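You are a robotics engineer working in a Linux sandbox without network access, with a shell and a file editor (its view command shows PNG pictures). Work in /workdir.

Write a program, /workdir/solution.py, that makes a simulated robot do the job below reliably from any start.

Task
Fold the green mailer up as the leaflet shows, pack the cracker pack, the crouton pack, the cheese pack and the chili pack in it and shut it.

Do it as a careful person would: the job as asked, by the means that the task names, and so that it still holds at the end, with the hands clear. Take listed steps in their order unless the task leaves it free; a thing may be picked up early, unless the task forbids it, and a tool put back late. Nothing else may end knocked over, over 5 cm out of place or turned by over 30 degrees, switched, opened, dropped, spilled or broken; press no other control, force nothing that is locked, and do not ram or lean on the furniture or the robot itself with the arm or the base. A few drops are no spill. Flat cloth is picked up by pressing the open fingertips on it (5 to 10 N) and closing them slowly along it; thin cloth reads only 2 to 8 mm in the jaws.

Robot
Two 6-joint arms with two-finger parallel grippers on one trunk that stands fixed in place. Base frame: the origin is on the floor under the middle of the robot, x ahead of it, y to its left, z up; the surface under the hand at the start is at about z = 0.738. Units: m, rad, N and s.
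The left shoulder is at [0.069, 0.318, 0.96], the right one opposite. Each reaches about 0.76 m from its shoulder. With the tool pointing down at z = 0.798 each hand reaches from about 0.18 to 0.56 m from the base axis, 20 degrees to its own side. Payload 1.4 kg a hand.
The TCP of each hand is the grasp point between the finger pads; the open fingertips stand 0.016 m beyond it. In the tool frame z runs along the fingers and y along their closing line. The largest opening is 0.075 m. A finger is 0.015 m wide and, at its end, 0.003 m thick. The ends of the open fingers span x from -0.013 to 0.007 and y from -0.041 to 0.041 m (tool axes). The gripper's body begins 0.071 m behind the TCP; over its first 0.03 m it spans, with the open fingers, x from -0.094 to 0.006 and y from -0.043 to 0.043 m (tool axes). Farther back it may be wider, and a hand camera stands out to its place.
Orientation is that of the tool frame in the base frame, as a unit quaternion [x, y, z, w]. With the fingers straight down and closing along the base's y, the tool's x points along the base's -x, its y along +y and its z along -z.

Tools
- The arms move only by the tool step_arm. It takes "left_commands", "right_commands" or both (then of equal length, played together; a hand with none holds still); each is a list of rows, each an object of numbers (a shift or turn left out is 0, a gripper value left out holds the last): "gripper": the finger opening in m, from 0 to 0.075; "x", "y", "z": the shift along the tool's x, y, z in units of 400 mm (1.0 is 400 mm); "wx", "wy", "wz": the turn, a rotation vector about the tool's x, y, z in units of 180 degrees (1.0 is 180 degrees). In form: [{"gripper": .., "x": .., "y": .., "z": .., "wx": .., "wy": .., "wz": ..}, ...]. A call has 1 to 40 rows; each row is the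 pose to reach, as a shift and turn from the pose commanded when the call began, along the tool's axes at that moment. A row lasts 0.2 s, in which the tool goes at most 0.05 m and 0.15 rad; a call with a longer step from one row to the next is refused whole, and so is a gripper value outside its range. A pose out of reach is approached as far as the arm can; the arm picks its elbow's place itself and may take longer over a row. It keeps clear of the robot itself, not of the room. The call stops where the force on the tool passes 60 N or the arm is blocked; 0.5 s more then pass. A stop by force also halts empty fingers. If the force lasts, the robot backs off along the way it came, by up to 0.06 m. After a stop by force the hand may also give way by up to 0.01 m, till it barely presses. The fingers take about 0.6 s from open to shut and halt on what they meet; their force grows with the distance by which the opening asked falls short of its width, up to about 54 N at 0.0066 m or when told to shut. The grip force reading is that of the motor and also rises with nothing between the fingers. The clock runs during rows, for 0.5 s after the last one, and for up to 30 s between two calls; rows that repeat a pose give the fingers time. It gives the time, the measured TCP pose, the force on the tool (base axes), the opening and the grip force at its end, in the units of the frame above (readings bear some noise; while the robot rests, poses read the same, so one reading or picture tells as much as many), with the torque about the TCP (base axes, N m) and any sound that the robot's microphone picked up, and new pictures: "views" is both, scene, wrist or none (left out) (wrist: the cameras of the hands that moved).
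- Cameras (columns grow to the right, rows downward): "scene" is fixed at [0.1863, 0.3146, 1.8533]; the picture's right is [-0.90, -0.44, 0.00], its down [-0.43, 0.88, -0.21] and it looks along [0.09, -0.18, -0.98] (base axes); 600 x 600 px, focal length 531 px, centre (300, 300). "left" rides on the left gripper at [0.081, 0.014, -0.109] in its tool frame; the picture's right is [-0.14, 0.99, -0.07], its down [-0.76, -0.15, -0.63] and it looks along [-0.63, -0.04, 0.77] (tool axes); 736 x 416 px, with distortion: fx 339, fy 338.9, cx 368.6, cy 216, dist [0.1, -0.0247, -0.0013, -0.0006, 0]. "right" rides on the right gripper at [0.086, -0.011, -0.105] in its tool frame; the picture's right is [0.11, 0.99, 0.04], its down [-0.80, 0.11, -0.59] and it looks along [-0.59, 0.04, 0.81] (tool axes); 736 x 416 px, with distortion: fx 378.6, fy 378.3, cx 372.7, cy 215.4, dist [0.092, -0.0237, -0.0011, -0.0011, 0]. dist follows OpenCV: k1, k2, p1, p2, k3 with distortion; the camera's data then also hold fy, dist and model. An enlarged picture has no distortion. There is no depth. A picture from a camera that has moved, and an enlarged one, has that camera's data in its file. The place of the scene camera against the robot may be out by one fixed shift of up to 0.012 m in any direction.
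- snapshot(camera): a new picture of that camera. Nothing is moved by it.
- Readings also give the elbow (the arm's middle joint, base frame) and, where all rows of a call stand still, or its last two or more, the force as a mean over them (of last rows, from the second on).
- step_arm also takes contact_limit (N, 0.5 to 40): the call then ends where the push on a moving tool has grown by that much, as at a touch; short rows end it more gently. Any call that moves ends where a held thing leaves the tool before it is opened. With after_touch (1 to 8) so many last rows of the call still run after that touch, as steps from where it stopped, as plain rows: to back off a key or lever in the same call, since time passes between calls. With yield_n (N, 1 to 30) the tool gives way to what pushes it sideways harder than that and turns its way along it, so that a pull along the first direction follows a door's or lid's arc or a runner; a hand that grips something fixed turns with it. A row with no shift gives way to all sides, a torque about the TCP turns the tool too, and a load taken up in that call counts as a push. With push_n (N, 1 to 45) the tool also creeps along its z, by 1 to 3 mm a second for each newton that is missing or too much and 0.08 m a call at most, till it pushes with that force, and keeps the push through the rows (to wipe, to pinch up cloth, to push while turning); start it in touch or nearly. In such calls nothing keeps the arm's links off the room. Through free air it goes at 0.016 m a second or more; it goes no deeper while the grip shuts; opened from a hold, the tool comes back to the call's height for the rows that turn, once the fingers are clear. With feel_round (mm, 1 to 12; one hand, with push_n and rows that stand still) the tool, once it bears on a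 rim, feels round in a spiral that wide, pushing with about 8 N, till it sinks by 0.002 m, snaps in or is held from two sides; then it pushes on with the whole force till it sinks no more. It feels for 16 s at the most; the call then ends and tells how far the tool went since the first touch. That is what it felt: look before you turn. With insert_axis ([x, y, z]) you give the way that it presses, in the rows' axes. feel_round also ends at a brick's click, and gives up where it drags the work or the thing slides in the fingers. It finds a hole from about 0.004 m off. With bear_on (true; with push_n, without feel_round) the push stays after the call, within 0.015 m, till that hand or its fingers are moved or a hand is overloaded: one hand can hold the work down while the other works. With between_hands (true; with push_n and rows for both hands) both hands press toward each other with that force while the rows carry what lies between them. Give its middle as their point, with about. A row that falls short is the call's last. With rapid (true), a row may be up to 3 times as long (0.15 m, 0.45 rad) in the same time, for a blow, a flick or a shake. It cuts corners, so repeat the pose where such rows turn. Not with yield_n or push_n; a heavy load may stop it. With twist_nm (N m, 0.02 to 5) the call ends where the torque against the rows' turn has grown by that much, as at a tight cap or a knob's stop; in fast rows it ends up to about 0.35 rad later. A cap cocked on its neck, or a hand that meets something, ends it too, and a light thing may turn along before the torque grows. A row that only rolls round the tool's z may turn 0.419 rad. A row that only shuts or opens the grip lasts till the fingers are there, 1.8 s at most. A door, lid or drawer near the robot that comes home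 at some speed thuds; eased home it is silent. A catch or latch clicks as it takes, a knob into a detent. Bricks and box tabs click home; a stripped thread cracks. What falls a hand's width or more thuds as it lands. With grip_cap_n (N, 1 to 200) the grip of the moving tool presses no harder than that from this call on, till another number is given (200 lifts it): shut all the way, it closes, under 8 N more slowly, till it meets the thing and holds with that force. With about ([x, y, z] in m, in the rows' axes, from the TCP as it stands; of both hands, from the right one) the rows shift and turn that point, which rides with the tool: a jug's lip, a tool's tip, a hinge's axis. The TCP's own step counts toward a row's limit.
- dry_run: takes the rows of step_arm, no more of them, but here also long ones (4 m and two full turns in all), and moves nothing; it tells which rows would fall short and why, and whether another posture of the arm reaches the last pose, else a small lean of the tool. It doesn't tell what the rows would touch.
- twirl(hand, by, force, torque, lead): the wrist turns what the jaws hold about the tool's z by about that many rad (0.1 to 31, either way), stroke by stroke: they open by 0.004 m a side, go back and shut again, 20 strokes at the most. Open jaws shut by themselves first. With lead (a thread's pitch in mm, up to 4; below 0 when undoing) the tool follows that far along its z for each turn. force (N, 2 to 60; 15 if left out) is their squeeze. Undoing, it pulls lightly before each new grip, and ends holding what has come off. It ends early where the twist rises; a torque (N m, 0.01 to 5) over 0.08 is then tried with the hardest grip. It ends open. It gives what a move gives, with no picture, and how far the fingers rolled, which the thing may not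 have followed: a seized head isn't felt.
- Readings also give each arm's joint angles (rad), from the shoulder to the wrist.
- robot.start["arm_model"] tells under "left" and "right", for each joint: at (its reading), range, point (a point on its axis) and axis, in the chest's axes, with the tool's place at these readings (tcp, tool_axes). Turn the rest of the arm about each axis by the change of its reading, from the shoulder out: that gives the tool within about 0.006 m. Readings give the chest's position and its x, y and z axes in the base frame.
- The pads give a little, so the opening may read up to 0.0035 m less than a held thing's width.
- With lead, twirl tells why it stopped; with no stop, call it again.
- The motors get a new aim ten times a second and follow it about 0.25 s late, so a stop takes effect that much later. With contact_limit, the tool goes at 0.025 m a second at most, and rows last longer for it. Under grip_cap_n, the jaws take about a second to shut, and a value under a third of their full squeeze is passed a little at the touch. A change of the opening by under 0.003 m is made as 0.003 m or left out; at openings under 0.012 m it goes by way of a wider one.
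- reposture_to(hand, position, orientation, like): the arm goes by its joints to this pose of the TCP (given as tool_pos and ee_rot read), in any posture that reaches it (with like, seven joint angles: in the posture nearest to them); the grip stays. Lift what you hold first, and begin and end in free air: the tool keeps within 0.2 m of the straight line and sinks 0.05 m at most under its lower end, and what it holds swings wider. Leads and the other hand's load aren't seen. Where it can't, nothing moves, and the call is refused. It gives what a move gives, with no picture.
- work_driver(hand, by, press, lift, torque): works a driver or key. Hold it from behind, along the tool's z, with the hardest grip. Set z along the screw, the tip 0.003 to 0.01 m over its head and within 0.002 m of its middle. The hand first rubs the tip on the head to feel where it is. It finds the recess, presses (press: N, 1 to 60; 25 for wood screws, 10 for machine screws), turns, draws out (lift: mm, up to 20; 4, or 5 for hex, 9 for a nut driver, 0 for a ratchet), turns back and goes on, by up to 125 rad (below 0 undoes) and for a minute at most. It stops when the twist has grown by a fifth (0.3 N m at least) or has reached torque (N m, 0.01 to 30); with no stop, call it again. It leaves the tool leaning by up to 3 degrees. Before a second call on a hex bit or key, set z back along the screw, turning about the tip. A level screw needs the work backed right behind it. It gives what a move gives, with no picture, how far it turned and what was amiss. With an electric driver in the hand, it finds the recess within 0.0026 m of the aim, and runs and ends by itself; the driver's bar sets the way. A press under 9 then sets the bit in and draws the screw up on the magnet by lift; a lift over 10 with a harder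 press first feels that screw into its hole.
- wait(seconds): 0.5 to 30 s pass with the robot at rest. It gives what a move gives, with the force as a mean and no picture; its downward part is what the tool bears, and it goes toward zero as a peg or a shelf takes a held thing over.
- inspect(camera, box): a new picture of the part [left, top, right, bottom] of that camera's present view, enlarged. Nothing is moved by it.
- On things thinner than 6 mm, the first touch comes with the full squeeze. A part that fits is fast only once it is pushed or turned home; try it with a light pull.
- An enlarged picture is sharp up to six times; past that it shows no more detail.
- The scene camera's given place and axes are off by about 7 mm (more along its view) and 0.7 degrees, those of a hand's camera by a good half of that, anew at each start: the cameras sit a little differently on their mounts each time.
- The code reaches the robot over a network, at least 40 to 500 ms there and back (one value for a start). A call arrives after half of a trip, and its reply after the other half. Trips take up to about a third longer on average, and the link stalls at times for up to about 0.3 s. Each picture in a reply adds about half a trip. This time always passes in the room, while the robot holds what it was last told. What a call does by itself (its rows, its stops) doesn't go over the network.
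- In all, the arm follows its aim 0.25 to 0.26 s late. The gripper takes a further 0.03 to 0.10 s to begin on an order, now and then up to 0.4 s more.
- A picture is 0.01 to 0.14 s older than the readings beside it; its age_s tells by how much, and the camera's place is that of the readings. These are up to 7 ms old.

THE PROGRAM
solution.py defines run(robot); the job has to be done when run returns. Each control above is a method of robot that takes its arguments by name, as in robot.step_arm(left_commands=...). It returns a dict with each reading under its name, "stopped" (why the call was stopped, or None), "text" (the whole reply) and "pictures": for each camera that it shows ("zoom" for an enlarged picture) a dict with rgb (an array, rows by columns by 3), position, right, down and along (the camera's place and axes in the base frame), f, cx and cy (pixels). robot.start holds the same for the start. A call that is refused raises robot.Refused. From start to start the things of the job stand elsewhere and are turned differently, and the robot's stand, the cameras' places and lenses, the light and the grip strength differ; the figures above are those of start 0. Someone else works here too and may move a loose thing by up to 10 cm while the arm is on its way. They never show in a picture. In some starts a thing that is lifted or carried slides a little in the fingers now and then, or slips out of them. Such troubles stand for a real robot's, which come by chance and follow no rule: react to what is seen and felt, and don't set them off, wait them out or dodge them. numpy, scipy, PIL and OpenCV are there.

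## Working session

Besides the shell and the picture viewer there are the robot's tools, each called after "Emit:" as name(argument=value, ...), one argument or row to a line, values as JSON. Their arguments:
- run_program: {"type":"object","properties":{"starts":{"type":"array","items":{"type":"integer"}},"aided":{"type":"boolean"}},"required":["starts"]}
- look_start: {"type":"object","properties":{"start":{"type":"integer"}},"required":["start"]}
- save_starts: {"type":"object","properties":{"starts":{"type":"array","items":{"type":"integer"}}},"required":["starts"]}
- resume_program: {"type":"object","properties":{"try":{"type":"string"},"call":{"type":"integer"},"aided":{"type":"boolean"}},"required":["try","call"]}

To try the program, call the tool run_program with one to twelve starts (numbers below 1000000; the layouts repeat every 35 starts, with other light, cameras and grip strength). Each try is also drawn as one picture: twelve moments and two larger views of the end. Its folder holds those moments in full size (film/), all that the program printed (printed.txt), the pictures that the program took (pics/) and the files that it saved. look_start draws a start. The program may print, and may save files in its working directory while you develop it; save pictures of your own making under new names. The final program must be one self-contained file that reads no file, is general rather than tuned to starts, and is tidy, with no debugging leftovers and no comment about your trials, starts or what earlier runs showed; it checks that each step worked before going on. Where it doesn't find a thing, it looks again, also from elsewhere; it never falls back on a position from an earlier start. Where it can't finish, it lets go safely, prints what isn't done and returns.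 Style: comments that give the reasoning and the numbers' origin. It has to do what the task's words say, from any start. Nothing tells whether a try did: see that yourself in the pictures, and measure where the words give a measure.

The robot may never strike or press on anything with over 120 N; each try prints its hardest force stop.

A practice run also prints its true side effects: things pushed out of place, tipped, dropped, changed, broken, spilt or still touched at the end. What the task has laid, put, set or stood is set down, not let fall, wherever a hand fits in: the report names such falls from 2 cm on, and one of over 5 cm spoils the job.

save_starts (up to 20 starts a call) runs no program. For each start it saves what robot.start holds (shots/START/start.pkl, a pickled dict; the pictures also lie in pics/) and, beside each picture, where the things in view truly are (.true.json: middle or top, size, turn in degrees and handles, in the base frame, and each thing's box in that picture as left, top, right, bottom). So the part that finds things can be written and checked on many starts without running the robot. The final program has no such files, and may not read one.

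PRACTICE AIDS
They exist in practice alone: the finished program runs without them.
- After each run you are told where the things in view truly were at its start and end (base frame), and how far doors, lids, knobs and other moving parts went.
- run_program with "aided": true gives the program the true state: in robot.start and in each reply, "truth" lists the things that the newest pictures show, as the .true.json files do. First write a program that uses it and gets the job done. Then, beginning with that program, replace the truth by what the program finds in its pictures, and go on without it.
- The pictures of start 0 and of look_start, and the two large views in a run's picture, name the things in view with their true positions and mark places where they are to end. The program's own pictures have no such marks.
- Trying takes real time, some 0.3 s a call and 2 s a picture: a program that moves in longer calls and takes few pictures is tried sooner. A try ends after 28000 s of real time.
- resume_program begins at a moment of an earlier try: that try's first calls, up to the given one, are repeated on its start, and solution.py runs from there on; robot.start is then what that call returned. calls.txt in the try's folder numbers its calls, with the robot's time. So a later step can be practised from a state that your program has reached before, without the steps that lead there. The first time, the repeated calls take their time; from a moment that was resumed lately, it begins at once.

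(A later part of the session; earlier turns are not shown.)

```bash
cd /workdir && ls && cat src/d_fold.py
```

```text
dev
pics
runs
shots
solution.py
src
start0
tmp
# ---------------------------------------------------------------- folding

# Postures of the hand that holds: its lean, how far that is toward the lid, and its roll.
LOW, LEANING, HIGH, STEEP, OUTWARD = (50, 0, 0), (40, 0, 0), (29, 0, 0), (20, 0, 90), (37, 0, 90)
BOARD_GRIP = 50


class Crease:
    """The circle about a crease, in the mailer's frame: out along the flat panel, then up."""

    def __init__(self, centre, out, length, up=UP):
        self.centre, self.out, self.up = np.array(centre, float), np.array(out, float), up
        self.length = length

    def along(self, angle):
        return cos(angle) * self.out + sin(angle) * self.up

    def at(self, angle, radius, behind=0.0):
        return self.centre + radius * self.along(angle) - behind * self.along(angle + 90)

    def angle_of(self, point):
        way = point - self.centre
        return (heading((way @ self.out, way @ self.up)) + 90) % 360 - 90

    def push(self, angle, radius, rest=0.0):
        """The force that folds it this far from where it rests. A new crease is a spring for 13
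        degrees, a folded one for more; past that it yields at 1.2 N mm per mm of its length."""
        share = np.clip((angle - rest) / (13 + 0.8 * rest), 0, 1)
        return 1.2 * self.length / radius * share * self.along(angle + 90)


def front_crease(x):
    return Crease((x, -64, 1.5), (0, -1, 0), 200)


class Folder(Bench):
    """Folds the tray. Card springs back by nearly half, so what has to stand by itself is
    folded well past its place; and the light blank is held down for every fold."""

    def look(self, sides=(LEFT, RIGHT), target=None, also=(), **ranges):
        """Measures where the mailer stands and the named creases, each within its range."""
        self.withdraw(target, sides)
        return self.measure([self.rig.view(side) for side in sides], also, **ranges)

    def measure(self, views, also=(), **ranges):
        ranges = {name.replace("_", " "): span for name, span in ranges.items()}
        angles = [dict(zip(ranges, values)) for values in product(
            *(np.arange(low, high + 1, 3.0 * len(ranges)) for low, high in ranges.values()))]

        def fit(mailer):
            mailer = mailer.scanned(views, angles, 4).fitted(views, STANCE + tuple(ranges) + also, (8, 4))
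            return mailer.scanned(views, angles, 2).fitted(views, STANCE + tuple(ranges) + also, (4, 2))

        fits = [fit(self.mailer)]
        # A true fit leaves a doubt of 0.1 at most. With more, the mailer may have been moved.
        if fits[0].doubt(views) > 0.13:
            stances = [{name: self.mailer[name] + d for name, d in zip(STANCE, by)}
                       for by in product(range(-120, 121, 30), range(-120, 121, 30), range(-40, 41, 20))]
            fits.append(fit(self.mailer.scanned(views, stances, 12).fitted(views, STANCE, (12, 8))))
        self.mailer = min(fits, key=lambda mailer: mailer.mismatch(views))
        return views

    def square(self, x):
        """The stance square before the robot at this distance, or as near as the table allows."""
        ahead, aside, _ = self.table.ahead
        return dict(x=max(x, 68 + (self.table.edge + 100 * abs(aside)) / ahead), y=0, yaw=-90)

    def hold_down(self, side, point, posture, press=20, tilt=0):
        """Presses the board down at this point, the hand leaning out of the other's way."""
        lean, toward, roll = side * np.array(posture)
        axes = rx(tilt) @ rz(toward) @ ry(lean) @ downward(roll - toward - 90)
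        for _ in range(4):
            aim = self.mailer.aim((*point, BOARD), axes, pace=10)
            self.come_down(side, *[replace(aim, force=-f * UP) for f in (0, 3, press)], height=110)
            self.look([-side])
            if np.linalg.norm(self.mailer.at(*point, BOARD) - aim.tip) < 20:
                return
            self.let_go(side)
            self.look()
        raise Trouble("the mailer won't stay under the hand that holds it")

    def pinch(self, side):
        """Shuts the fingers where they are; tells whether there is board between them."""
        arm = self.arms[side]
        self.rig.go(side, *[replace(arm.aim, grip=0)] * 2, grip_cap_n=BOARD_GRIP)
        return 0.8 < arm.width < 8

    def let_go(self, side):
        arm = self.arms[side]
        if 0.8 < arm.width < 20:
            eased = Aim(*arm.place())
            self.rig.go(side, eased, replace(eased, grip=25))
        if arm.aim.tip[2] < self.mailer["z"] + 150:
            self.lift_off(side, 110 * UP)
        self.withdraw(sides=[side])

    def braced(self, side, *aims, **options):
        """Leads a hand through its aims while the other, which holds the mailer, pushes back:
        the mailer slides under less than a third of the force that presses it down."""
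        hold = self.arms[-side].aim
        backing = [replace(hold, force=hold.force * UP - aim.force * (0.7, 0.7, 0)) for aim in aims]
        return self.rig.move({side: aims, -side: backing}, **options)

    def grip(self, side, aim_at, **ranges):
        """Grips a standing panel at aim_at(); after a miss, it measures the mailer anew."""
        for _ in range(3):
            self.come_down(side, replace(aim_at(), grip=36, pace=10), height=65)
            if self.pinch(side):
                return
            self.let_go(side)
            self.look([side], **ranges)
        raise Trouble("the mailer won't be gripped")

    def prise(self, side, crease, radius, rest, axes):
        """Lifts a panel that lies (nearly) flat, so that it keeps a gap to get under.

        No finger fits under it. The jaws open, and the outer finger's pad, which grips twice as
        well as its back, pushes on the edge toward the crease and takes it up by friction."""
        def aim(angle, push=6.0, down=0.0, back=0):
            force = bool(push) * crease.push(angle, radius, rest) - push * crease.along(angle)
            return self.mailer.aim(crease.at(angle, radius + back) - pad - depth * UP, axes,
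                                   force - down * UP, grip=74, pace=6)

        axes = turn(np.radians(5) * np.cross(UP, crease.out)) @ axes   # the other finger clears
        pad = 37 * axes[:, 1] * np.sign(axes[:, 1] @ crease.out)
        depth = crease.at(rest, radius)[2]
        self.come_down(side, *[aim(rest, 0, 2.5, 7)] * 3, height=45)
        self.braced(side, *[aim(rest, down=down) for down in (2.5, 1, 1)],
                    *map(aim, np.arange(rest + 4, 50, 4)), aim(50), aim(50, 0))
        self.lift_off(side, self.mailer.axes @ (35 * crease.out + 30 * UP))

    def tip_up(self, side, crease, angle):
        """Starts a crease that is too stiff to be prised. The other hand holds the panel down,
        and this one, which grips the mailer, tips all the rest up about the crease."""
        def aim(tilt, share=0):
            spin = turn(np.radians(tilt) * self.mailer.axes @ np.cross(crease.out, UP))
            return replace(level, tip=pivot + spin @ (level.tip - pivot), axes=spin @ level.axes,
                           force=self.mailer.axes @ crease.push(tilt, lever) * share)

        level, pivot = self.arms[side].aim, self.mailer.at(*crease.centre)
        lever = (self.mailer.local(level.tip) - crease.centre) @ crease.out
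        while angle > 35 and self.arms[side].margin(aim(angle, 1)) < 0:
            angle -= 2
        rest = 0.6 * (angle - 12)
        self.rig.go(side, *[aim(tilt, 1) for tilt in np.linspace(0, angle, 8)], *[aim(angle, 1)] * 4,
                    aim((angle + rest) / 2, 0.5), aim(rest + 3))
        self.lift_off(-side, self.mailer.axes @ (70 * -side, 0, 70))
        self.rig.go(side, *map(aim, np.linspace(rest, 0, 4)))
        for hand in (-side, side):
            self.let_go(hand)

    def fold_over(self, side, crease, radius, axes, opening, rest, goal):
        """Pushes a panel that stands off the table over to the goal: with the side of the shut
        fingers or, if they have an opening, with the outer one's pad."""
        def aim(a, point, force, pace):
            grip = opening * np.interp(a, (45, 95), (1, 0.4))
            return self.mailer.aim(point - (grip / 2 or -3) * crease.out, axes, force, grip=grip, pace=pace)

        def under(a, back=0):
            """The fingertip hangs past the edge, and pushes against it while it could slip."""
            against = np.interp(a, (35, 65), (2 + crease.length / radius, 0)) * (rest < 45)
            force = crease.push(a, radius, rest) - against * crease.along(a)
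            return aim(a, crease.at(a, radius) + (1 + back) * crease.out + depth * axes[:, 2],
                       force * (not back), 10)

        def over(a, gain=1.0):
            return aim(a, crease.at(a, lever, 1.5), gain * crease.push(a, lever, rest), 8)

        lever = radius - 16
        depth = min(crease.at(rest, radius)[2], 16)
        before = under(rest, 9 + 0.2 * rest)
        self.come_down(side, before, before, *map(under, np.arange(rest, 85, 10)),
                       *[over(a, 0.8) for a in np.linspace(95, goal, 6)], height=45)
        # The arm is a soft spring, so the force is trimmed till the fingertip is where it belongs.
        gain = 0.8
        for _ in range(3):
            reached = crease.angle_of(self.mailer.local(self.arms[side].place()[0]))
            lag = np.radians(crease.angle_of(self.mailer.local(over(goal).tip)) - reached) * lever
            gain = np.clip(gain + 0.3 * lag / np.linalg.norm(crease.push(goal, lever)), 0, 3)
            self.rig.go(side, *[over(goal, gain)] * 5)
        self.rig.go(side, *[over(a, gain * share) for a, share in ((goal - 20, 0.6), (100, 0.2))],
                    under(70, 12), under(70, 20).shifted(35 * UP, pace=30))

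    def stand_up(self, name, side, fold, wanted, goals, also=()):
        """Folds a panel of the held blank, by fold(rest, goal), till it stands at the wanted
        angle by itself."""
        goal = goals[0]
        for _ in range(10):
            rest = self.mailer[name]
            if rest >= wanted - 4 * (goal == goals[1]):
                break
            if rest > 60:
                goal = min(goal + 1.6 * (wanted + 3 - rest), goals[1])
            fold(rest, goal)
            self.look([side], also=also, **{name: (0, 110)})
        self.let_go(-side)
        if self.mailer[name] < wanted - 10:
            raise Trouble(f"the {name} won't stay folded")

    def back_ear(self, side):
        def fold(rest, goal):
            # From 11 degrees on, its edge stands high enough for a fingertip to pass under.
            if rest > 11:
                self.fold_over(side, crease, 59.5, ry(15 * side) @ axes, 0, rest, goal)
            else:
                self.prise(side, crease, 59.5, max(rest, 0), axes)

        crease = Crease((100 * side, 86, 1.5), (side, 0, 0), 59)
        # On a far table the hands reach only if they lean toward the robot.
        tilt = np.interp(self.mailer["x"], (380, 500), (0, 31))
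        axes = rx(tilt) @ downward(-90)
        # The second time, the holding hand has to keep clear of the ear that stands already.
        self.hold_down(-side, *(((0, 86), LEANING) if side == LEFT else ((-55, 86), STEEP)), tilt=tilt)
        self.stand_up(SIDE_NAME[side] + " back ear", side, fold, 80, (155, 172))

    def ear_aim(self, side, angle, lean, press=0, **more):
        """The grip on a back ear with the back wall at this angle, leaning toward the robot."""
        # The grip's middle is 56 mm from the crease, 52 degrees ahead of the wall.
        crease = Crease((100 * side, 64, 1.5), (0, 1, 0), 200)
        axes = rx(lean) @ downward(-90)
        tip = crease.at(angle + 52, 56) + axes @ (4, 0, 12)
        return self.mailer.aim(tip, axes, -press * UP, pace=7, **more)

    def ear_lean(self, angle):
        """The least lean at which both hands reach, and keep their sloping side off the lid."""
        for lean in np.arange(max(angle - 56, -15), 28, 3):
            if all(arm.margin(self.ear_aim(side, angle, lean).shifted(up * UP)) > 0.1
                   for side, arm in self.arms.items() for up in (0, 110)):
                break
        return lean

    def grip_wall(self, side, out, lean, press):
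        """Holds the front wall upright: pushed outward even lightly, it would lose some fold."""
        def aim(angle=None, down=0):
            angle = angle or self.mailer["front wall"]
            axes = rx(90 - angle) @ ry(lean * side) @ downward(90 * side - 90)
            return self.mailer.aim(front_crease(out * side).at(angle, 37), axes, -down * UP, pace=10)

        self.grip(side, aim, front_wall=(40, 110))
        self.rig.go(side, aim(88), aim(88, press))

    def start_crease(self, name, side, crease, hold, take, angle):
        """Tips the mailer up by the hand on this side till the panel stays raised. It keeps 0.6
        of what it is folded past 12 degrees; half of it will do, less 3 for the soft arm."""
        for more in (0, 4, 7):
            self.hold_down(-side, *hold)
            take()
            self.tip_up(side, crease, angle + more)
            self.look(**{name: (0, 50)})
            if self.mailer[name] > (angle - 12) / 2 - 4:
                return
        raise Trouble(f"the {name} won't come off the table")

    def front_wall(self):
        self.start_crease("front wall", LEFT, Crease((0, -64, 1.5), (0, 1, 0), 200), ((25, -80), OUTWARD),
                          partial(self.grip, LEFT, lambda: self.ear_aim(LEFT, 0, self.ear_lean(0))), 54)
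        # With the jaws open, the hand stays 40 mm farther from the robot's chest.
        fold = partial(self.fold_over, LEFT, front_crease(-40), 62.4, ry(-25) @ downward(180), 74)
        self.hold_down(RIGHT, (8, 5), HIGH, 24)
        # Past 137 degrees its ears would meet the flat side walls.
        self.stand_up("front wall", LEFT, fold, 75, (135, 137))

    def front_ear(self, side):
        """Sweeps the ear round against the standing wall, which the other hand grips."""
        def sweep(rest, goal):
            def aim(angle, share=1.0):
                return self.mailer.aim(crease.at(angle, 42, 5), axes,
                                       share * crease.push(angle, 42, rest), pace=9)

            stands, wall = self.mailer["front wall"], front_crease(100 * side)
            crease = Crease(wall.at(stands, 20), (side, 0, 0), 59, wall.along(stands + 90))
            # Leaning outward by 43 degrees sets the fingers' sloping edge upright.
            axes = rx(90 - stands) @ ry(43 * side) @ downward(90 * side - 90)
            self.come_down(side, aim(rest - 30), *map(aim, np.linspace(rest - 20, goal, 14)), height=75)
            self.rig.go(side, *[aim(goal)] * 10)
            self.rig.go(side, *[aim(a, (a - 80) / 100) for a in np.linspace(goal, 60, 6)],
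                        aim(50).shifted(75 * UP, force=0 * UP, pace=30))

        self.grip_wall(-side, 25, 32, 10)
        self.mailer["front wall"] = 88
        self.look([side], also=("front wall",))
        self.stand_up(SIDE_NAME[side] + " front ear", side, sweep, 80, (152, 180), ("front wall",))
        self.look(also=("front wall",))

    def lift_side(self, side):
        self.square_up(35)
        self.start_crease(SIDE_NAME[side] + " outer wall", -side,
                          Crease((103.2 * side, 0, 1.5), (-side, 0, 0), 130), ((130 * side, 20), LOW, 18),
                          partial(self.grip_wall, -side, 50, 40, 0), 45)

    def back_wall(self):
        """Both hands turn the back wall up by its ears, and the right one stays to hold it: with
        its ears in, this wall can't be folded past upright. False if an ear escaped them."""
        angle = start = min(self.mailer["back wall"], 80)
        while angle < 86:
            # A stroke turns the hands to a lean of 38 degrees, midway between front ears and lid.
            lean = self.ear_lean(angle)
            for side, arm in self.arms.items():
                ready = self.ear_aim(side, angle, lean, grip=30)
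                if angle == start:
                    self.come_down(side, ready, height=45)
                else:
                    loose = replace(arm.aim, force=0 * UP)
                    self.rig.go(side, loose, replace(loose, grip=30), ready, ready)
                if not self.pinch(side):
                    return False
                self.rig.go(side, self.ear_aim(side, angle, lean, 4))
            turns = np.linspace(0, min(38 - lean, 88 - angle), 6)
            if angle > 30:      # once the lid is off the table, they draw the mailer straight
                self.mailer.update(self.square(WORK_X))
            self.rig.move({side: [self.ear_aim(side, angle + a, lean + a, 4) for a in turns]
                           for side in self.arms})
            angle, lean = angle + turns[-1], lean + turns[-1]
        # In a light grip the ears can turn, so they come down on the floor and don't tip it.
        for press, cap in ((6, 12), (4, BOARD_GRIP)):
            self.rig.move({side: [self.ear_aim(side, 91, lean + 93 - angle, press)] * 4
                           for side in self.arms}, grip_cap_n=cap)
        pinned = self.pin_ears()
        self.let_go(LEFT)
        self.look([LEFT], back_wall=(40, 95), front_wall=(70, 95))
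        return pinned and self.mailer["back wall"] > 70

    def ease_back(self, side, crease, gauge, start):
        """Turns a hand about the crease till the angle gauge(tip, axes) is 4 degrees less than at
        the joint readings start. Friction swallows small moves, so it goes by the readings."""
        arm, pivot = self.arms[side], self.mailer.at(*crease.centre)
        for _ in range(12):
            lack = wrap(gauge(*arm.place(start)) - 4 - gauge(*arm.place()))
            if abs(lack) < 0.8:
                break
            spin = turn(np.radians(np.clip(lack, -2, 2)) * self.mailer.axes @ np.cross(crease.out, UP))
            self.rig.go(side, *[replace(arm.aim, tip=pivot + spin @ (arm.aim.tip - pivot),
                                        axes=arm.aim.axes if arm.aim.grip else spin @ arm.aim.axes)] * 2)

    def pin_ears(self):
        """The right hand holds both walls: its rail bears the front ear down, and its fingertips
        grip the back one. A side wall closes only between walls at 85 to 90 degrees, so each is
        turned till its ears stand on the floor, at 92, and eased back from there."""
        def aim(angle, press):
            # The rail's edge lies on the ear 18 mm from the wall: 63 mm from the wall's crease
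            # and 17 degrees ahead of it.
            axes = rx(53) @ downward(-90)
            return self.mailer.aim(front.at(angle + 17, 63) - axes @ RAIL, axes,
                                   -press * front.along(min(angle, 90) + 10), grip=30, pace=5, at=RAIL)

        def by_rail(tip, axes):
            return front.angle_of(self.mailer.local(tip + axes @ RAIL))

        def by_grip(_, axes):
            return back.angle_of(back.centre + axes[:, 2] @ self.mailer.axes)

        front, back = front_crease(99), Crease((-100, 64, 1.5), (0, 1, 0), 200)
        arm, stands, upright = self.arms[RIGHT], self.mailer["front wall"], self.arms[LEFT].read
        loose = replace(arm.aim, force=0 * UP)
        self.rig.go(RIGHT, loose, replace(loose, grip=30), aim(stands, 0).shifted(8 * UP),
                    aim(stands, 7), aim(stands, 7), aim(98, 7), aim(98, 7))
        self.ease_back(RIGHT, front, by_rail, arm.read)
        self.ease_back(LEFT, back, by_grip, upright)
        return self.pinch(RIGHT)

    def roll_side(self, side):
        """Raises the outer wall, rolls the inner one over the ears and squeezes its tabs home.

        The open hand comes in tilted, so that its upper finger folds the inner wall over. Then it
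        turns upright about the lower finger, which backs the outer wall, and slides down."""
        def aim(out, up, tilt, grip, inward, down, **more):
            axes = ry(tilt * side) @ rx(47) @ downward(-90)      # leaning clear of the lid
            tip = np.array([side * (103.2 + out), 25, up]) + side * grip / 2 * axes[:, 1]
            return self.mailer.aim(tip, axes, (-side * inward, 0, -down), grip=grip, pace=7, **more)

        def bear(opening, press):
            return aim(opening / 2 - 3.4 if opening < 10 else 2, 12, 0, opening, 0, press, at=RAIL)

        path = [aim(*row) for row in (
            (165, 14, 50, 60, 0, 0), (112, 15, 50, 60, 0.5, 0), (45, 50, 50, 60, 2, 0), (2, 48, 50, 60, 2.5, 1.5), (2, 48, 35, 50, 2.5, 2.5),
            (2, 46, 20, 45, 2, 3.5), (2, 35, 10, 42, 1.5, 3.5), (2, 20, 0, 42, 1.5, 2))]
        clicks = self.rig.clicks
        self.come_down(side, path[0], height=80)
        self.braced(side, *path)
        for press in (22, 27, 32):
            self.braced(side, *[bear(42, press)] * 3, *[bear(opening, 15) for opening in (36, 30, 24, 18, 0, 0, 0, 0)], *[bear(0, 4)] * 3, grip_cap_n=BOARD_GRIP)
            self.braced(side, *[bear(0, press + 3)] * 4, *[bear(20, press + 3)] * 3, grip_cap_n=4)
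            if self.rig.clicks > clicks:
                self.rig.go(side, bear(0, 10), bear(0, 10), grip_cap_n=BOARD_GRIP)
                self.mailer.update({f"{SIDE_NAME[side]} {part}": 90 for part in (
                    "outer wall", "wall top", "inner wall", "front ear", "back ear")})
                return True
        self.braced(side, *path[::-1])
        self.lift_off(side, 90 * UP)
        return False

    def loose_walls(self, *sides):
        return tuple(f"{SIDE_NAME[side]} {part}" for side in sides
                     for part in ("outer wall", "wall top", "inner wall"))

    def left_wall(self):
        """Sets the back wall up and locks it with the left wall, on which the left hand stays."""
        for _ in range(3):
            self.look(also=self.loose_walls(LEFT, RIGHT) + ("front wall",), back_wall=(0, 75))
            if self.back_wall() and self.roll_side(LEFT):
                self.mailer.update({"front wall": 88, "back wall": 88})
                self.let_go(RIGHT)
                return
            for side in self.arms:
                self.let_go(side)
        raise Trouble("the left wall's tabs won't click home")

    def right_wall(self):
        for _ in range(3):
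            self.look([RIGHT], also=self.loose_walls(RIGHT)[1:] + ("lid",), right_outer_wall=(0, 60))
            if self.roll_side(RIGHT):
                for side in self.arms:
                    self.let_go(side)
                self.look(also=("lid",))
                return
        raise Trouble("the right wall's tabs won't click home")

    def square_up(self, tolerance):
        """Draws the tray back into place by its front wall, if a corner is that far off."""
        def aim(mailer, **more):
            return mailer.aim((-35, -64, 42), ry(-32) @ downward(180), pace=8, **more)

        for _ in range(3):
            goal = self.mailer.but(self.square(WORK_X))
            if all(np.linalg.norm(goal.at(x, 64, 0) - self.mailer.at(x, 64, 0)) < tolerance for x in (-100, 100)):
                return
            self.come_down(LEFT, aim(self.mailer, grip=36), height=55)
            if self.pinch(LEFT):
                self.rig.go(LEFT, aim(goal), aim(goal))
                self.mailer = goal
            self.let_go(LEFT)
            self.look(also=("lid",))

    def fold_tray(self):
        self.back_ear(LEFT)
        self.back_ear(RIGHT)
        self.front_wall()
        self.front_ear(LEFT)
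        self.front_ear(RIGHT)
        self.lift_side(LEFT)
        self.lift_side(RIGHT)
        self.left_wall()
        self.right_wall()
```

```bash
cd /workdir && cat src/a_core.py && cat dev/sec.sh && cat dev/full.py
```

```text
"""Folds the green mailer, packs the four packs in it and shuts it.

Lengths are in mm, forces in N and angles in degrees (joint angles in rad).
"""
import re
from contextlib import suppress
from copy import copy
from dataclasses import dataclass, replace
from functools import partial
from itertools import product

import cv2
import numpy as np
from scipy.optimize import least_squares
from scipy.spatial.transform import Rotation

LEFT, RIGHT = -1, 1                    # sides, as the sign of the mailer's X
SIDE_NAME = {LEFT: "left", RIGHT: "right"}
UP = np.array([0.0, 0.0, 1.0])


class Trouble(Exception):
    """A step can't be brought to its end."""


def turn(vector):
    """Rotation matrix of a rotation vector in rad."""
    return cv2.Rodrigues(np.array(vector, float))[0]


def turn_of(matrix):
    """Rotation vector in rad of a rotation matrix."""
    return Rotation.from_matrix(matrix).as_rotvec()


def rx(angle):
    return turn([np.radians(angle), 0, 0])


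def ry(angle):
    return turn([0, np.radians(angle), 0])


def rz(angle):
    return turn([0, 0, np.radians(angle)])


def cos(angle):
    return np.cos(np.radians(angle))


def sin(angle):
    return np.sin(np.radians(angle))


def heading(vector):
    return np.degrees(np.arctan2(vector[1], vector[0]))


def wrap(angle, period=360):
    return (angle + period / 2) % period - period / 2


def downward(camera_heading):
    """Tool axes with the fingers straight down and the camera's side at this heading."""
    return rz(camera_heading) @ np.diag([1.0, -1.0, -1.0])


# ---------------------------------------------------------------- the arms

# Link lengths and joint ranges as in robot.start["arm_model"], the ranges less 2 degrees.
SHOULDER_OUT, UPPER_ARM, FOREARM, WRIST_LINK, ELBOW_BEND = 20.0, 264.0, 252.3, 74.0, 0.2402
WRIST_TO_TIP = np.array([44.0, 0.0, 182.2])
TCP_TO_TIP = np.array([0.0, 0.0, 16.0])
RAIL = np.array([6.0, 0.0, -87.0])     # the edge of the rail that the fingers run on, from the tip
JOINT_LOW = np.array([-2.5, -1.536, 0.33, -1.536, -1.536, -2.059])
JOINT_HIGH = np.array([2.5, 2.059, 3.054, 1.536, 1.536, 2.059])
# The joints act as springs toward their command (N mm per rad: motor torque over lag), so
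# a force at the fingertips is made by commanding the joints that much past where they are.
JOINT_SPRING = np.array([78.0, 75.0, 75.0, 10.5, 10.5, 10.5]) * 1000
# What the readings leave out, with its likely size: the joints' zeros, their flex per metre
# of lever under the hand's weight, and the shift and turn of the shoulder and of the camera.
ERROR_SIZE = np.repeat([0.035, 0.035, 0.03, 0.03, 5.0, 0.012, 3.0, 0.008], 3)


def hand_shape(opening, margin):
    """Corners of the two fingers, their rail, the wrist and the camera: tool axes, from the tip."""
    def solid(*cuts):
        return np.array([(x, y, z + margin) for z, left, right, near, far in cuts
                         for x in (left - margin, right + margin)
                         for y in (near - margin, far + margin)])

    inner = opening / 2
    finger = solid((0, -5, 6, inner, inner + 3), (-70, -93, 6, inner, inner + 23),
                   (-87, -93, 6, inner, inner + 23))
    return (finger, finger * (1, -1, 1), solid((-87, -97, 6, -43, 43), (-104, -97, 6, -43, 43)),
            solid((-104, -73, -15, -29, 29), (-150, -104, 16, -60, 60), (-250, -104, 16, -60, 60)),
            solid((-105, 65, 100, -20, 20), (-140, 65, 100, -20, 20)))


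@dataclass
class Aim:
    """Where the middle of the fingertips shall be, and the force they shall exert there."""
    tip: np.ndarray
    axes: np.ndarray
    force: np.ndarray = (0.0, 0.0, 0.0)
    grip: float = 0.0                  # opening
    pace: float = 30.0                 # travel per row of 0.2 s
    swing: bool = False                # go evenly by the joints, not in a straight line
    at: np.ndarray = (0.0, 0.0, 0.0)   # where on the hand the force acts, if not at the tips

    def shifted(self, by, **changes):
        return replace(self, tip=self.tip + by, **changes)


class Arm:
    """Kinematics of one arm, both as the readings have it and as it truly stands."""

    def __init__(self, side):
        self.side, self.name = side, SIDE_NAME[side]
        self.shoulder = np.array([60.0, -300.0 * side, 960.0])
        self.error, self.trim = np.zeros(len(ERROR_SIZE)), np.zeros(6)
        self.read = self.width = self.sent = self.aim = self.adrift = self.lost_at = None

    def chain(self, q, at=(0, 0, 0)):
        """Tip and tool axes as read at joint angles q, and a hand's point's speed per joint."""
        plane = turn([0, 0, q[0]])
        place = self.shoulder + plane[:, 0] * SHOULDER_OUT
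        pivots, spindles = [self.shoulder], [UP] + [plane[:, 1]] * 3
        for length, pitch in ((UPPER_ARM, q[1]), (FOREARM, q[1] + q[2] - ELBOW_BEND),
                              (WRIST_LINK, sum(q[1:4]))):
            pivots.append(place)
            place = place + length * (plane[:, 0] * np.sin(pitch) + UP * np.cos(pitch))
        wrist = plane @ turn([0, sum(q[1:4]), 0]) @ turn([q[4], 0, 0])
        axes = wrist @ turn([0, 0, q[5]])
        tip = place + axes @ WRIST_TO_TIP
        spindles += [wrist[:, 0], wrist[:, 2]]
        return tip, axes, np.cross(spindles, tip + axes @ at - np.array(pivots + [place, place]))

    def solve(self, tip, axes):
        """The inverse of chain. Out of reach, the elbow's angle comes out below its range."""
        wrist = tip - axes @ WRIST_TO_TIP - self.shoulder
        bearing = np.arctan2(wrist[1], wrist[0])
        local = turn([0, 0, -bearing]) @ axes
        pitch = np.arctan2(local[0, 2], local[2, 2]) % (2 * np.pi)
        out = np.hypot(*wrist[:2]) - SHOULDER_OUT - WRIST_LINK * np.sin(pitch)
        up = wrist[2] - WRIST_LINK * np.cos(pitch)
        stretch = (out ** 2 + up ** 2 - UPPER_ARM ** 2 - FOREARM ** 2) / (2 * UPPER_ARM * FOREARM)
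        bend = np.arccos(np.clip(stretch, -1, 1))
        lift = np.arctan2(out, up) - np.arctan2(FOREARM * np.sin(bend),
                                                UPPER_ARM + FOREARM * np.cos(bend))
        elbow = bend + ELBOW_BEND
        return np.array([bearing, lift, elbow, pitch - lift - elbow,
                         -np.arcsin(np.clip(local[1, 2], -1, 1)),
                         np.arctan2(local[1, 0], local[1, 1])])

    def slack(self, q):
        """How far the joints truly stand from their readings q."""
        return self.error[:6] - self.error[6:12] * self.chain(q)[2][:, 2] / 1000

    def place(self, q=None):
        """True tip and tool axes at the readings q (the latest if left out)."""
        q = self.read if q is None else q
        tip, axes, _ = self.chain(q + self.slack(q))
        lean = turn(self.error[15:18])
        return self.shoulder + self.error[12:15] + lean @ (tip - self.shoulder), lean @ axes

    def camera(self, q, position, axes):
        """True place and axes of the hand's camera from those that its picture gives."""
        read_tip, read_axes, _ = self.chain(q)
        tip, tool = self.place(q)
        return (tip + tool @ ((position - read_tip) @ read_axes + self.error[18:21]),
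                tool @ turn(self.error[21:24]) @ read_axes.T @ axes)

    def command(self, aim):
        """Joint angles to command for an aim."""
        lean = turn(self.error[15:18])
        q = self.solve(self.shoulder + (aim.tip - self.shoulder - self.error[12:15]) @ lean,
                       lean.T @ aim.axes)
        return (q - self.slack(q - self.error[:6]) + self.trim
                + self.chain(q, aim.at)[2] @ aim.force / JOINT_SPRING)

    def margin(self, *aims):
        """The least room (rad) that these aims leave to the end of a joint's range."""
        q = np.array([self.command(aim) for aim in aims])
        return min((q - JOINT_LOW).min(), (JOINT_HIGH - q).min())

    def rows_to(self, aim):
        """How many rows the way from the present aim to this one takes."""
        q0, q1 = self.command(self.aim), self.command(aim)
        (tip0, axes0, _), (tip1, axes1, _) = self.chain(q0), self.chain(q1)
        angle = max(np.linalg.norm(turn_of(axes0.T @ axes1)), np.abs(q1 - q0).max() / 1.5)
        return int(max(np.linalg.norm(tip1 - tip0) / aim.pace, angle / 0.12)) + 1

    def between(self, aim, share):
        """The TCP pose to send at this share of the way from the present aim to this one."""
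        old = self.aim
        if aim.swing:
            q = (1 - share) * self.command(old) + share * self.command(aim)
        else:
            q = self.command(Aim(old.tip + share * (aim.tip - old.tip),
                                 old.axes @ turn(share * turn_of(old.axes.T @ aim.axes)),
                                 old.force + share * np.subtract(aim.force, old.force),
                                 at=old.at + share * np.subtract(aim.at, old.at)))
        tip, axes, _ = self.chain(np.clip(q, JOINT_LOW, JOINT_HIGH))
        return tip - axes @ TCP_TO_TIP, axes


class Rig:
    """The robot, moved by aims. Rows are relative, so it keeps count of what it has sent."""

    def __init__(self, robot):
        self.robot = robot
        self.arms = {side: Arm(side) for side in (LEFT, RIGHT)}
        self.clicks = 0
        self.note(robot.start)
        for arm in self.arms.values():
            self.adopt(arm)

    def note(self, reply):
        self.clicks += str(reply.get("heard")).count("click")
        for arm in self.arms.values():
            axes = Rotation.from_quat(reply[arm.name + "_ee_rot"]).as_matrix()
            tip = 1000 * np.array(reply[arm.name + "_tool_pos"]) + axes @ TCP_TO_TIP
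            arm.read, arm.width = arm.solve(tip, axes), 1000 * reply[arm.name + "_width"]
        return reply

    @staticmethod
    def adopt(arm, q=None):
        """Takes the joint angles q, or else those at which the arm stands, as its command."""
        arm.aim = Aim(*arm.place(q), grip=arm.aim.grip if arm.aim else arm.width)
        arm.trim *= 0
        arm.sent, arm.adrift = arm.between(arm.aim, 1), True

    def anchor(self, side):
        """In free air, command the present aim outright, which puts the count right."""
        arm = self.arms[side]
        try:
            if arm.adrift:
                self.note(self.robot.reposture_to(
                    hand=arm.name, position=(arm.sent[0] / 1000).tolist(),
                    orientation=Rotation.from_matrix(arm.sent[1]).as_quat().tolist()))
            arm.adrift = False
        except self.robot.Refused:
            pass

    def settle(self, side):
        """Friction and weight leave a free hand up to 7 mm off its aim; this trims that out."""
        arm = self.arms[side]
        for _ in range(3):
            if np.linalg.norm(arm.place()[0] - arm.aim.tip) < 1.5:
                break
            arm.trim = np.clip(arm.command(arm.aim) - arm.read, -0.025, 0.025)
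            self.go(side, arm.aim)

    def wait(self, seconds):
        self.note(self.robot.wait(seconds=seconds))

    def go(self, side, *aims, **options):
        return self.move({side: aims}, **options)

    def move(self, paths, **options):
        """Leads the hands through their lists of aims, in step. False if they were stopped."""
        arms = [self.arms[side] for side in paths]
        track, stages = [[(*arm.sent, arm.aim.grip) for arm in arms]], [0]
        for i in range(max(map(len, paths.values()))):
            pairs = [(arm, paths[arm.side][min(i, len(paths[arm.side]) - 1)]) for arm in arms]
            for arm, aim in pairs:
                arm.trim *= not aim.swing
            least = max(arm.rows_to(aim) for arm, aim in pairs)
            for count in range(least, 4 * least + 4):
                leg = [[(*arm.between(aim, k / count), aim.grip) for arm, aim in pairs]
                       for k in range(1, count + 1)]
                # A row may go 50 mm and 0.15 rad.
                if all(np.linalg.norm(b[0] - a[0]) < 48 and np.trace(a[1].T @ b[1]) > 2.979
                       for old, new in zip(track[-1:] + leg, leg) for a, b in zip(old, new)):
                    break
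            else:
                raise Trouble("an arm has no smooth way to where it is needed")
            track += leg
            stages += [i] * count
            for arm, aim in pairs:
                arm.aim = replace(aim, swing=False)
        for first in range(1, len(track), 40):
            commands = {}
            for arm, poses in zip(arms, zip(*track[first:first + 40])):
                start, frame = arm.sent
                commands[arm.name + "_commands"] = [
                    dict(zip(("x", "y", "z", "wx", "wy", "wz", "gripper"), map(float, (
                        *(tcp - start) @ frame / 400, *turn_of(frame.T @ axes) / np.pi,
                        np.clip(grip, 0, 75) / 1000)))) for tcp, axes, grip in poses]
                arm.sent = poses[-1][:2]
            reply = self.note(self.robot.step_arm(**commands, **options))
            # After a stop the command is where the arm stands; after a row that would meet the
            # robot itself, it is about that row.
            short = re.search(r"out of reach[^:]*: rows? (\d+)", reply["text"])
            if short or reply["stopped"]:
                for arm, (tcp, axes, _) in zip(arms, track[first + int(short[1]) - 2 if short else 0]):
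                    self.adopt(arm, short and arm.solve(tcp + axes @ TCP_TO_TIP, axes))
                    self.anchor(arm.side)
                # The robot stops where it loses a thing, or where a panel slides off one finger.
                row = re.search(r"stopped in row (\d+).*left the tool", reply["text"])
                if not row:
                    return False
                for arm in arms:
                    arm.lost_at = arm.place()[0]
                stage = stages[first + int(row[1]) - 1]
                return self.move({side: path[stage:] or path[-1:] for side, path in paths.items()},
                                 **options)
        return True

    def view(self, side, box=None):
        """A picture by that hand's camera, or the enlarged part box of it."""
        arm = self.arms[side]
        if box is None:
            return View(self.robot.snapshot(camera=arm.name)["pictures"][arm.name], arm)
        return View(self.robot.inspect(camera=arm.name, box=box)["pictures"]["zoom"], arm)

    def overview(self):
        return View(self.robot.snapshot(camera="scene")["pictures"]["scene"])


#!/bin/bash
# sec.sh run_start from to : part of a log
sed -n "/CK $2 /,/CK $3 /p" runs/${1/_/_start}/log.txt | sed 's/out of reach, approached as far as the arm can//; s/the commanded pose is now the measured one//' | (if [ -n "$T" ]; then sed -E 's/ (bw|fw|[lr](be|fe|iw|ow|wt))=[-0-9?\/]*//g'; else cat; fi) | (if [ -n "$K" ]; then sed -E "s/ ($K)=[-0-9?\/]*//g"; else cat; fi) | grep -vE "${V:-^REAL}" | cut -c1-${W:-150}
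def main(job):
    if not DRY: trace(job,globals().get('ZOOMS',()))
    S=[('survey',job.survey),('laid',job.lay_out),('beL',partial(job.back_ear,LEFT)),('beR',partial(job.back_ear,RIGHT)),('fw',job.front_wall)]
    S+=[(n+'LR'[s>0],partial(f,s)) for n,f in(('fe',job.front_ear),('ls',job.lift_side)) for s in(LEFT,RIGHT)]
    S+=[('lw',job.left_wall),('tray',job.right_wall),('packed',job.pack_up),('shut',job.shut)]
    first=[n for n,_ in S].index(CK)+1 if CK else 0
    for n,f in S[first:]:
        t=time.time();f();check(job,n);log('REAL',n,round(time.time()-t))
        if n=='survey': tablemap(job,job.workplace())
        if n=='packed': packs(job)
        if n==globals().get('LAST'): break
SEQ={'lid':[46,66,90,90],'tuck flap':[30,90,90]}
```

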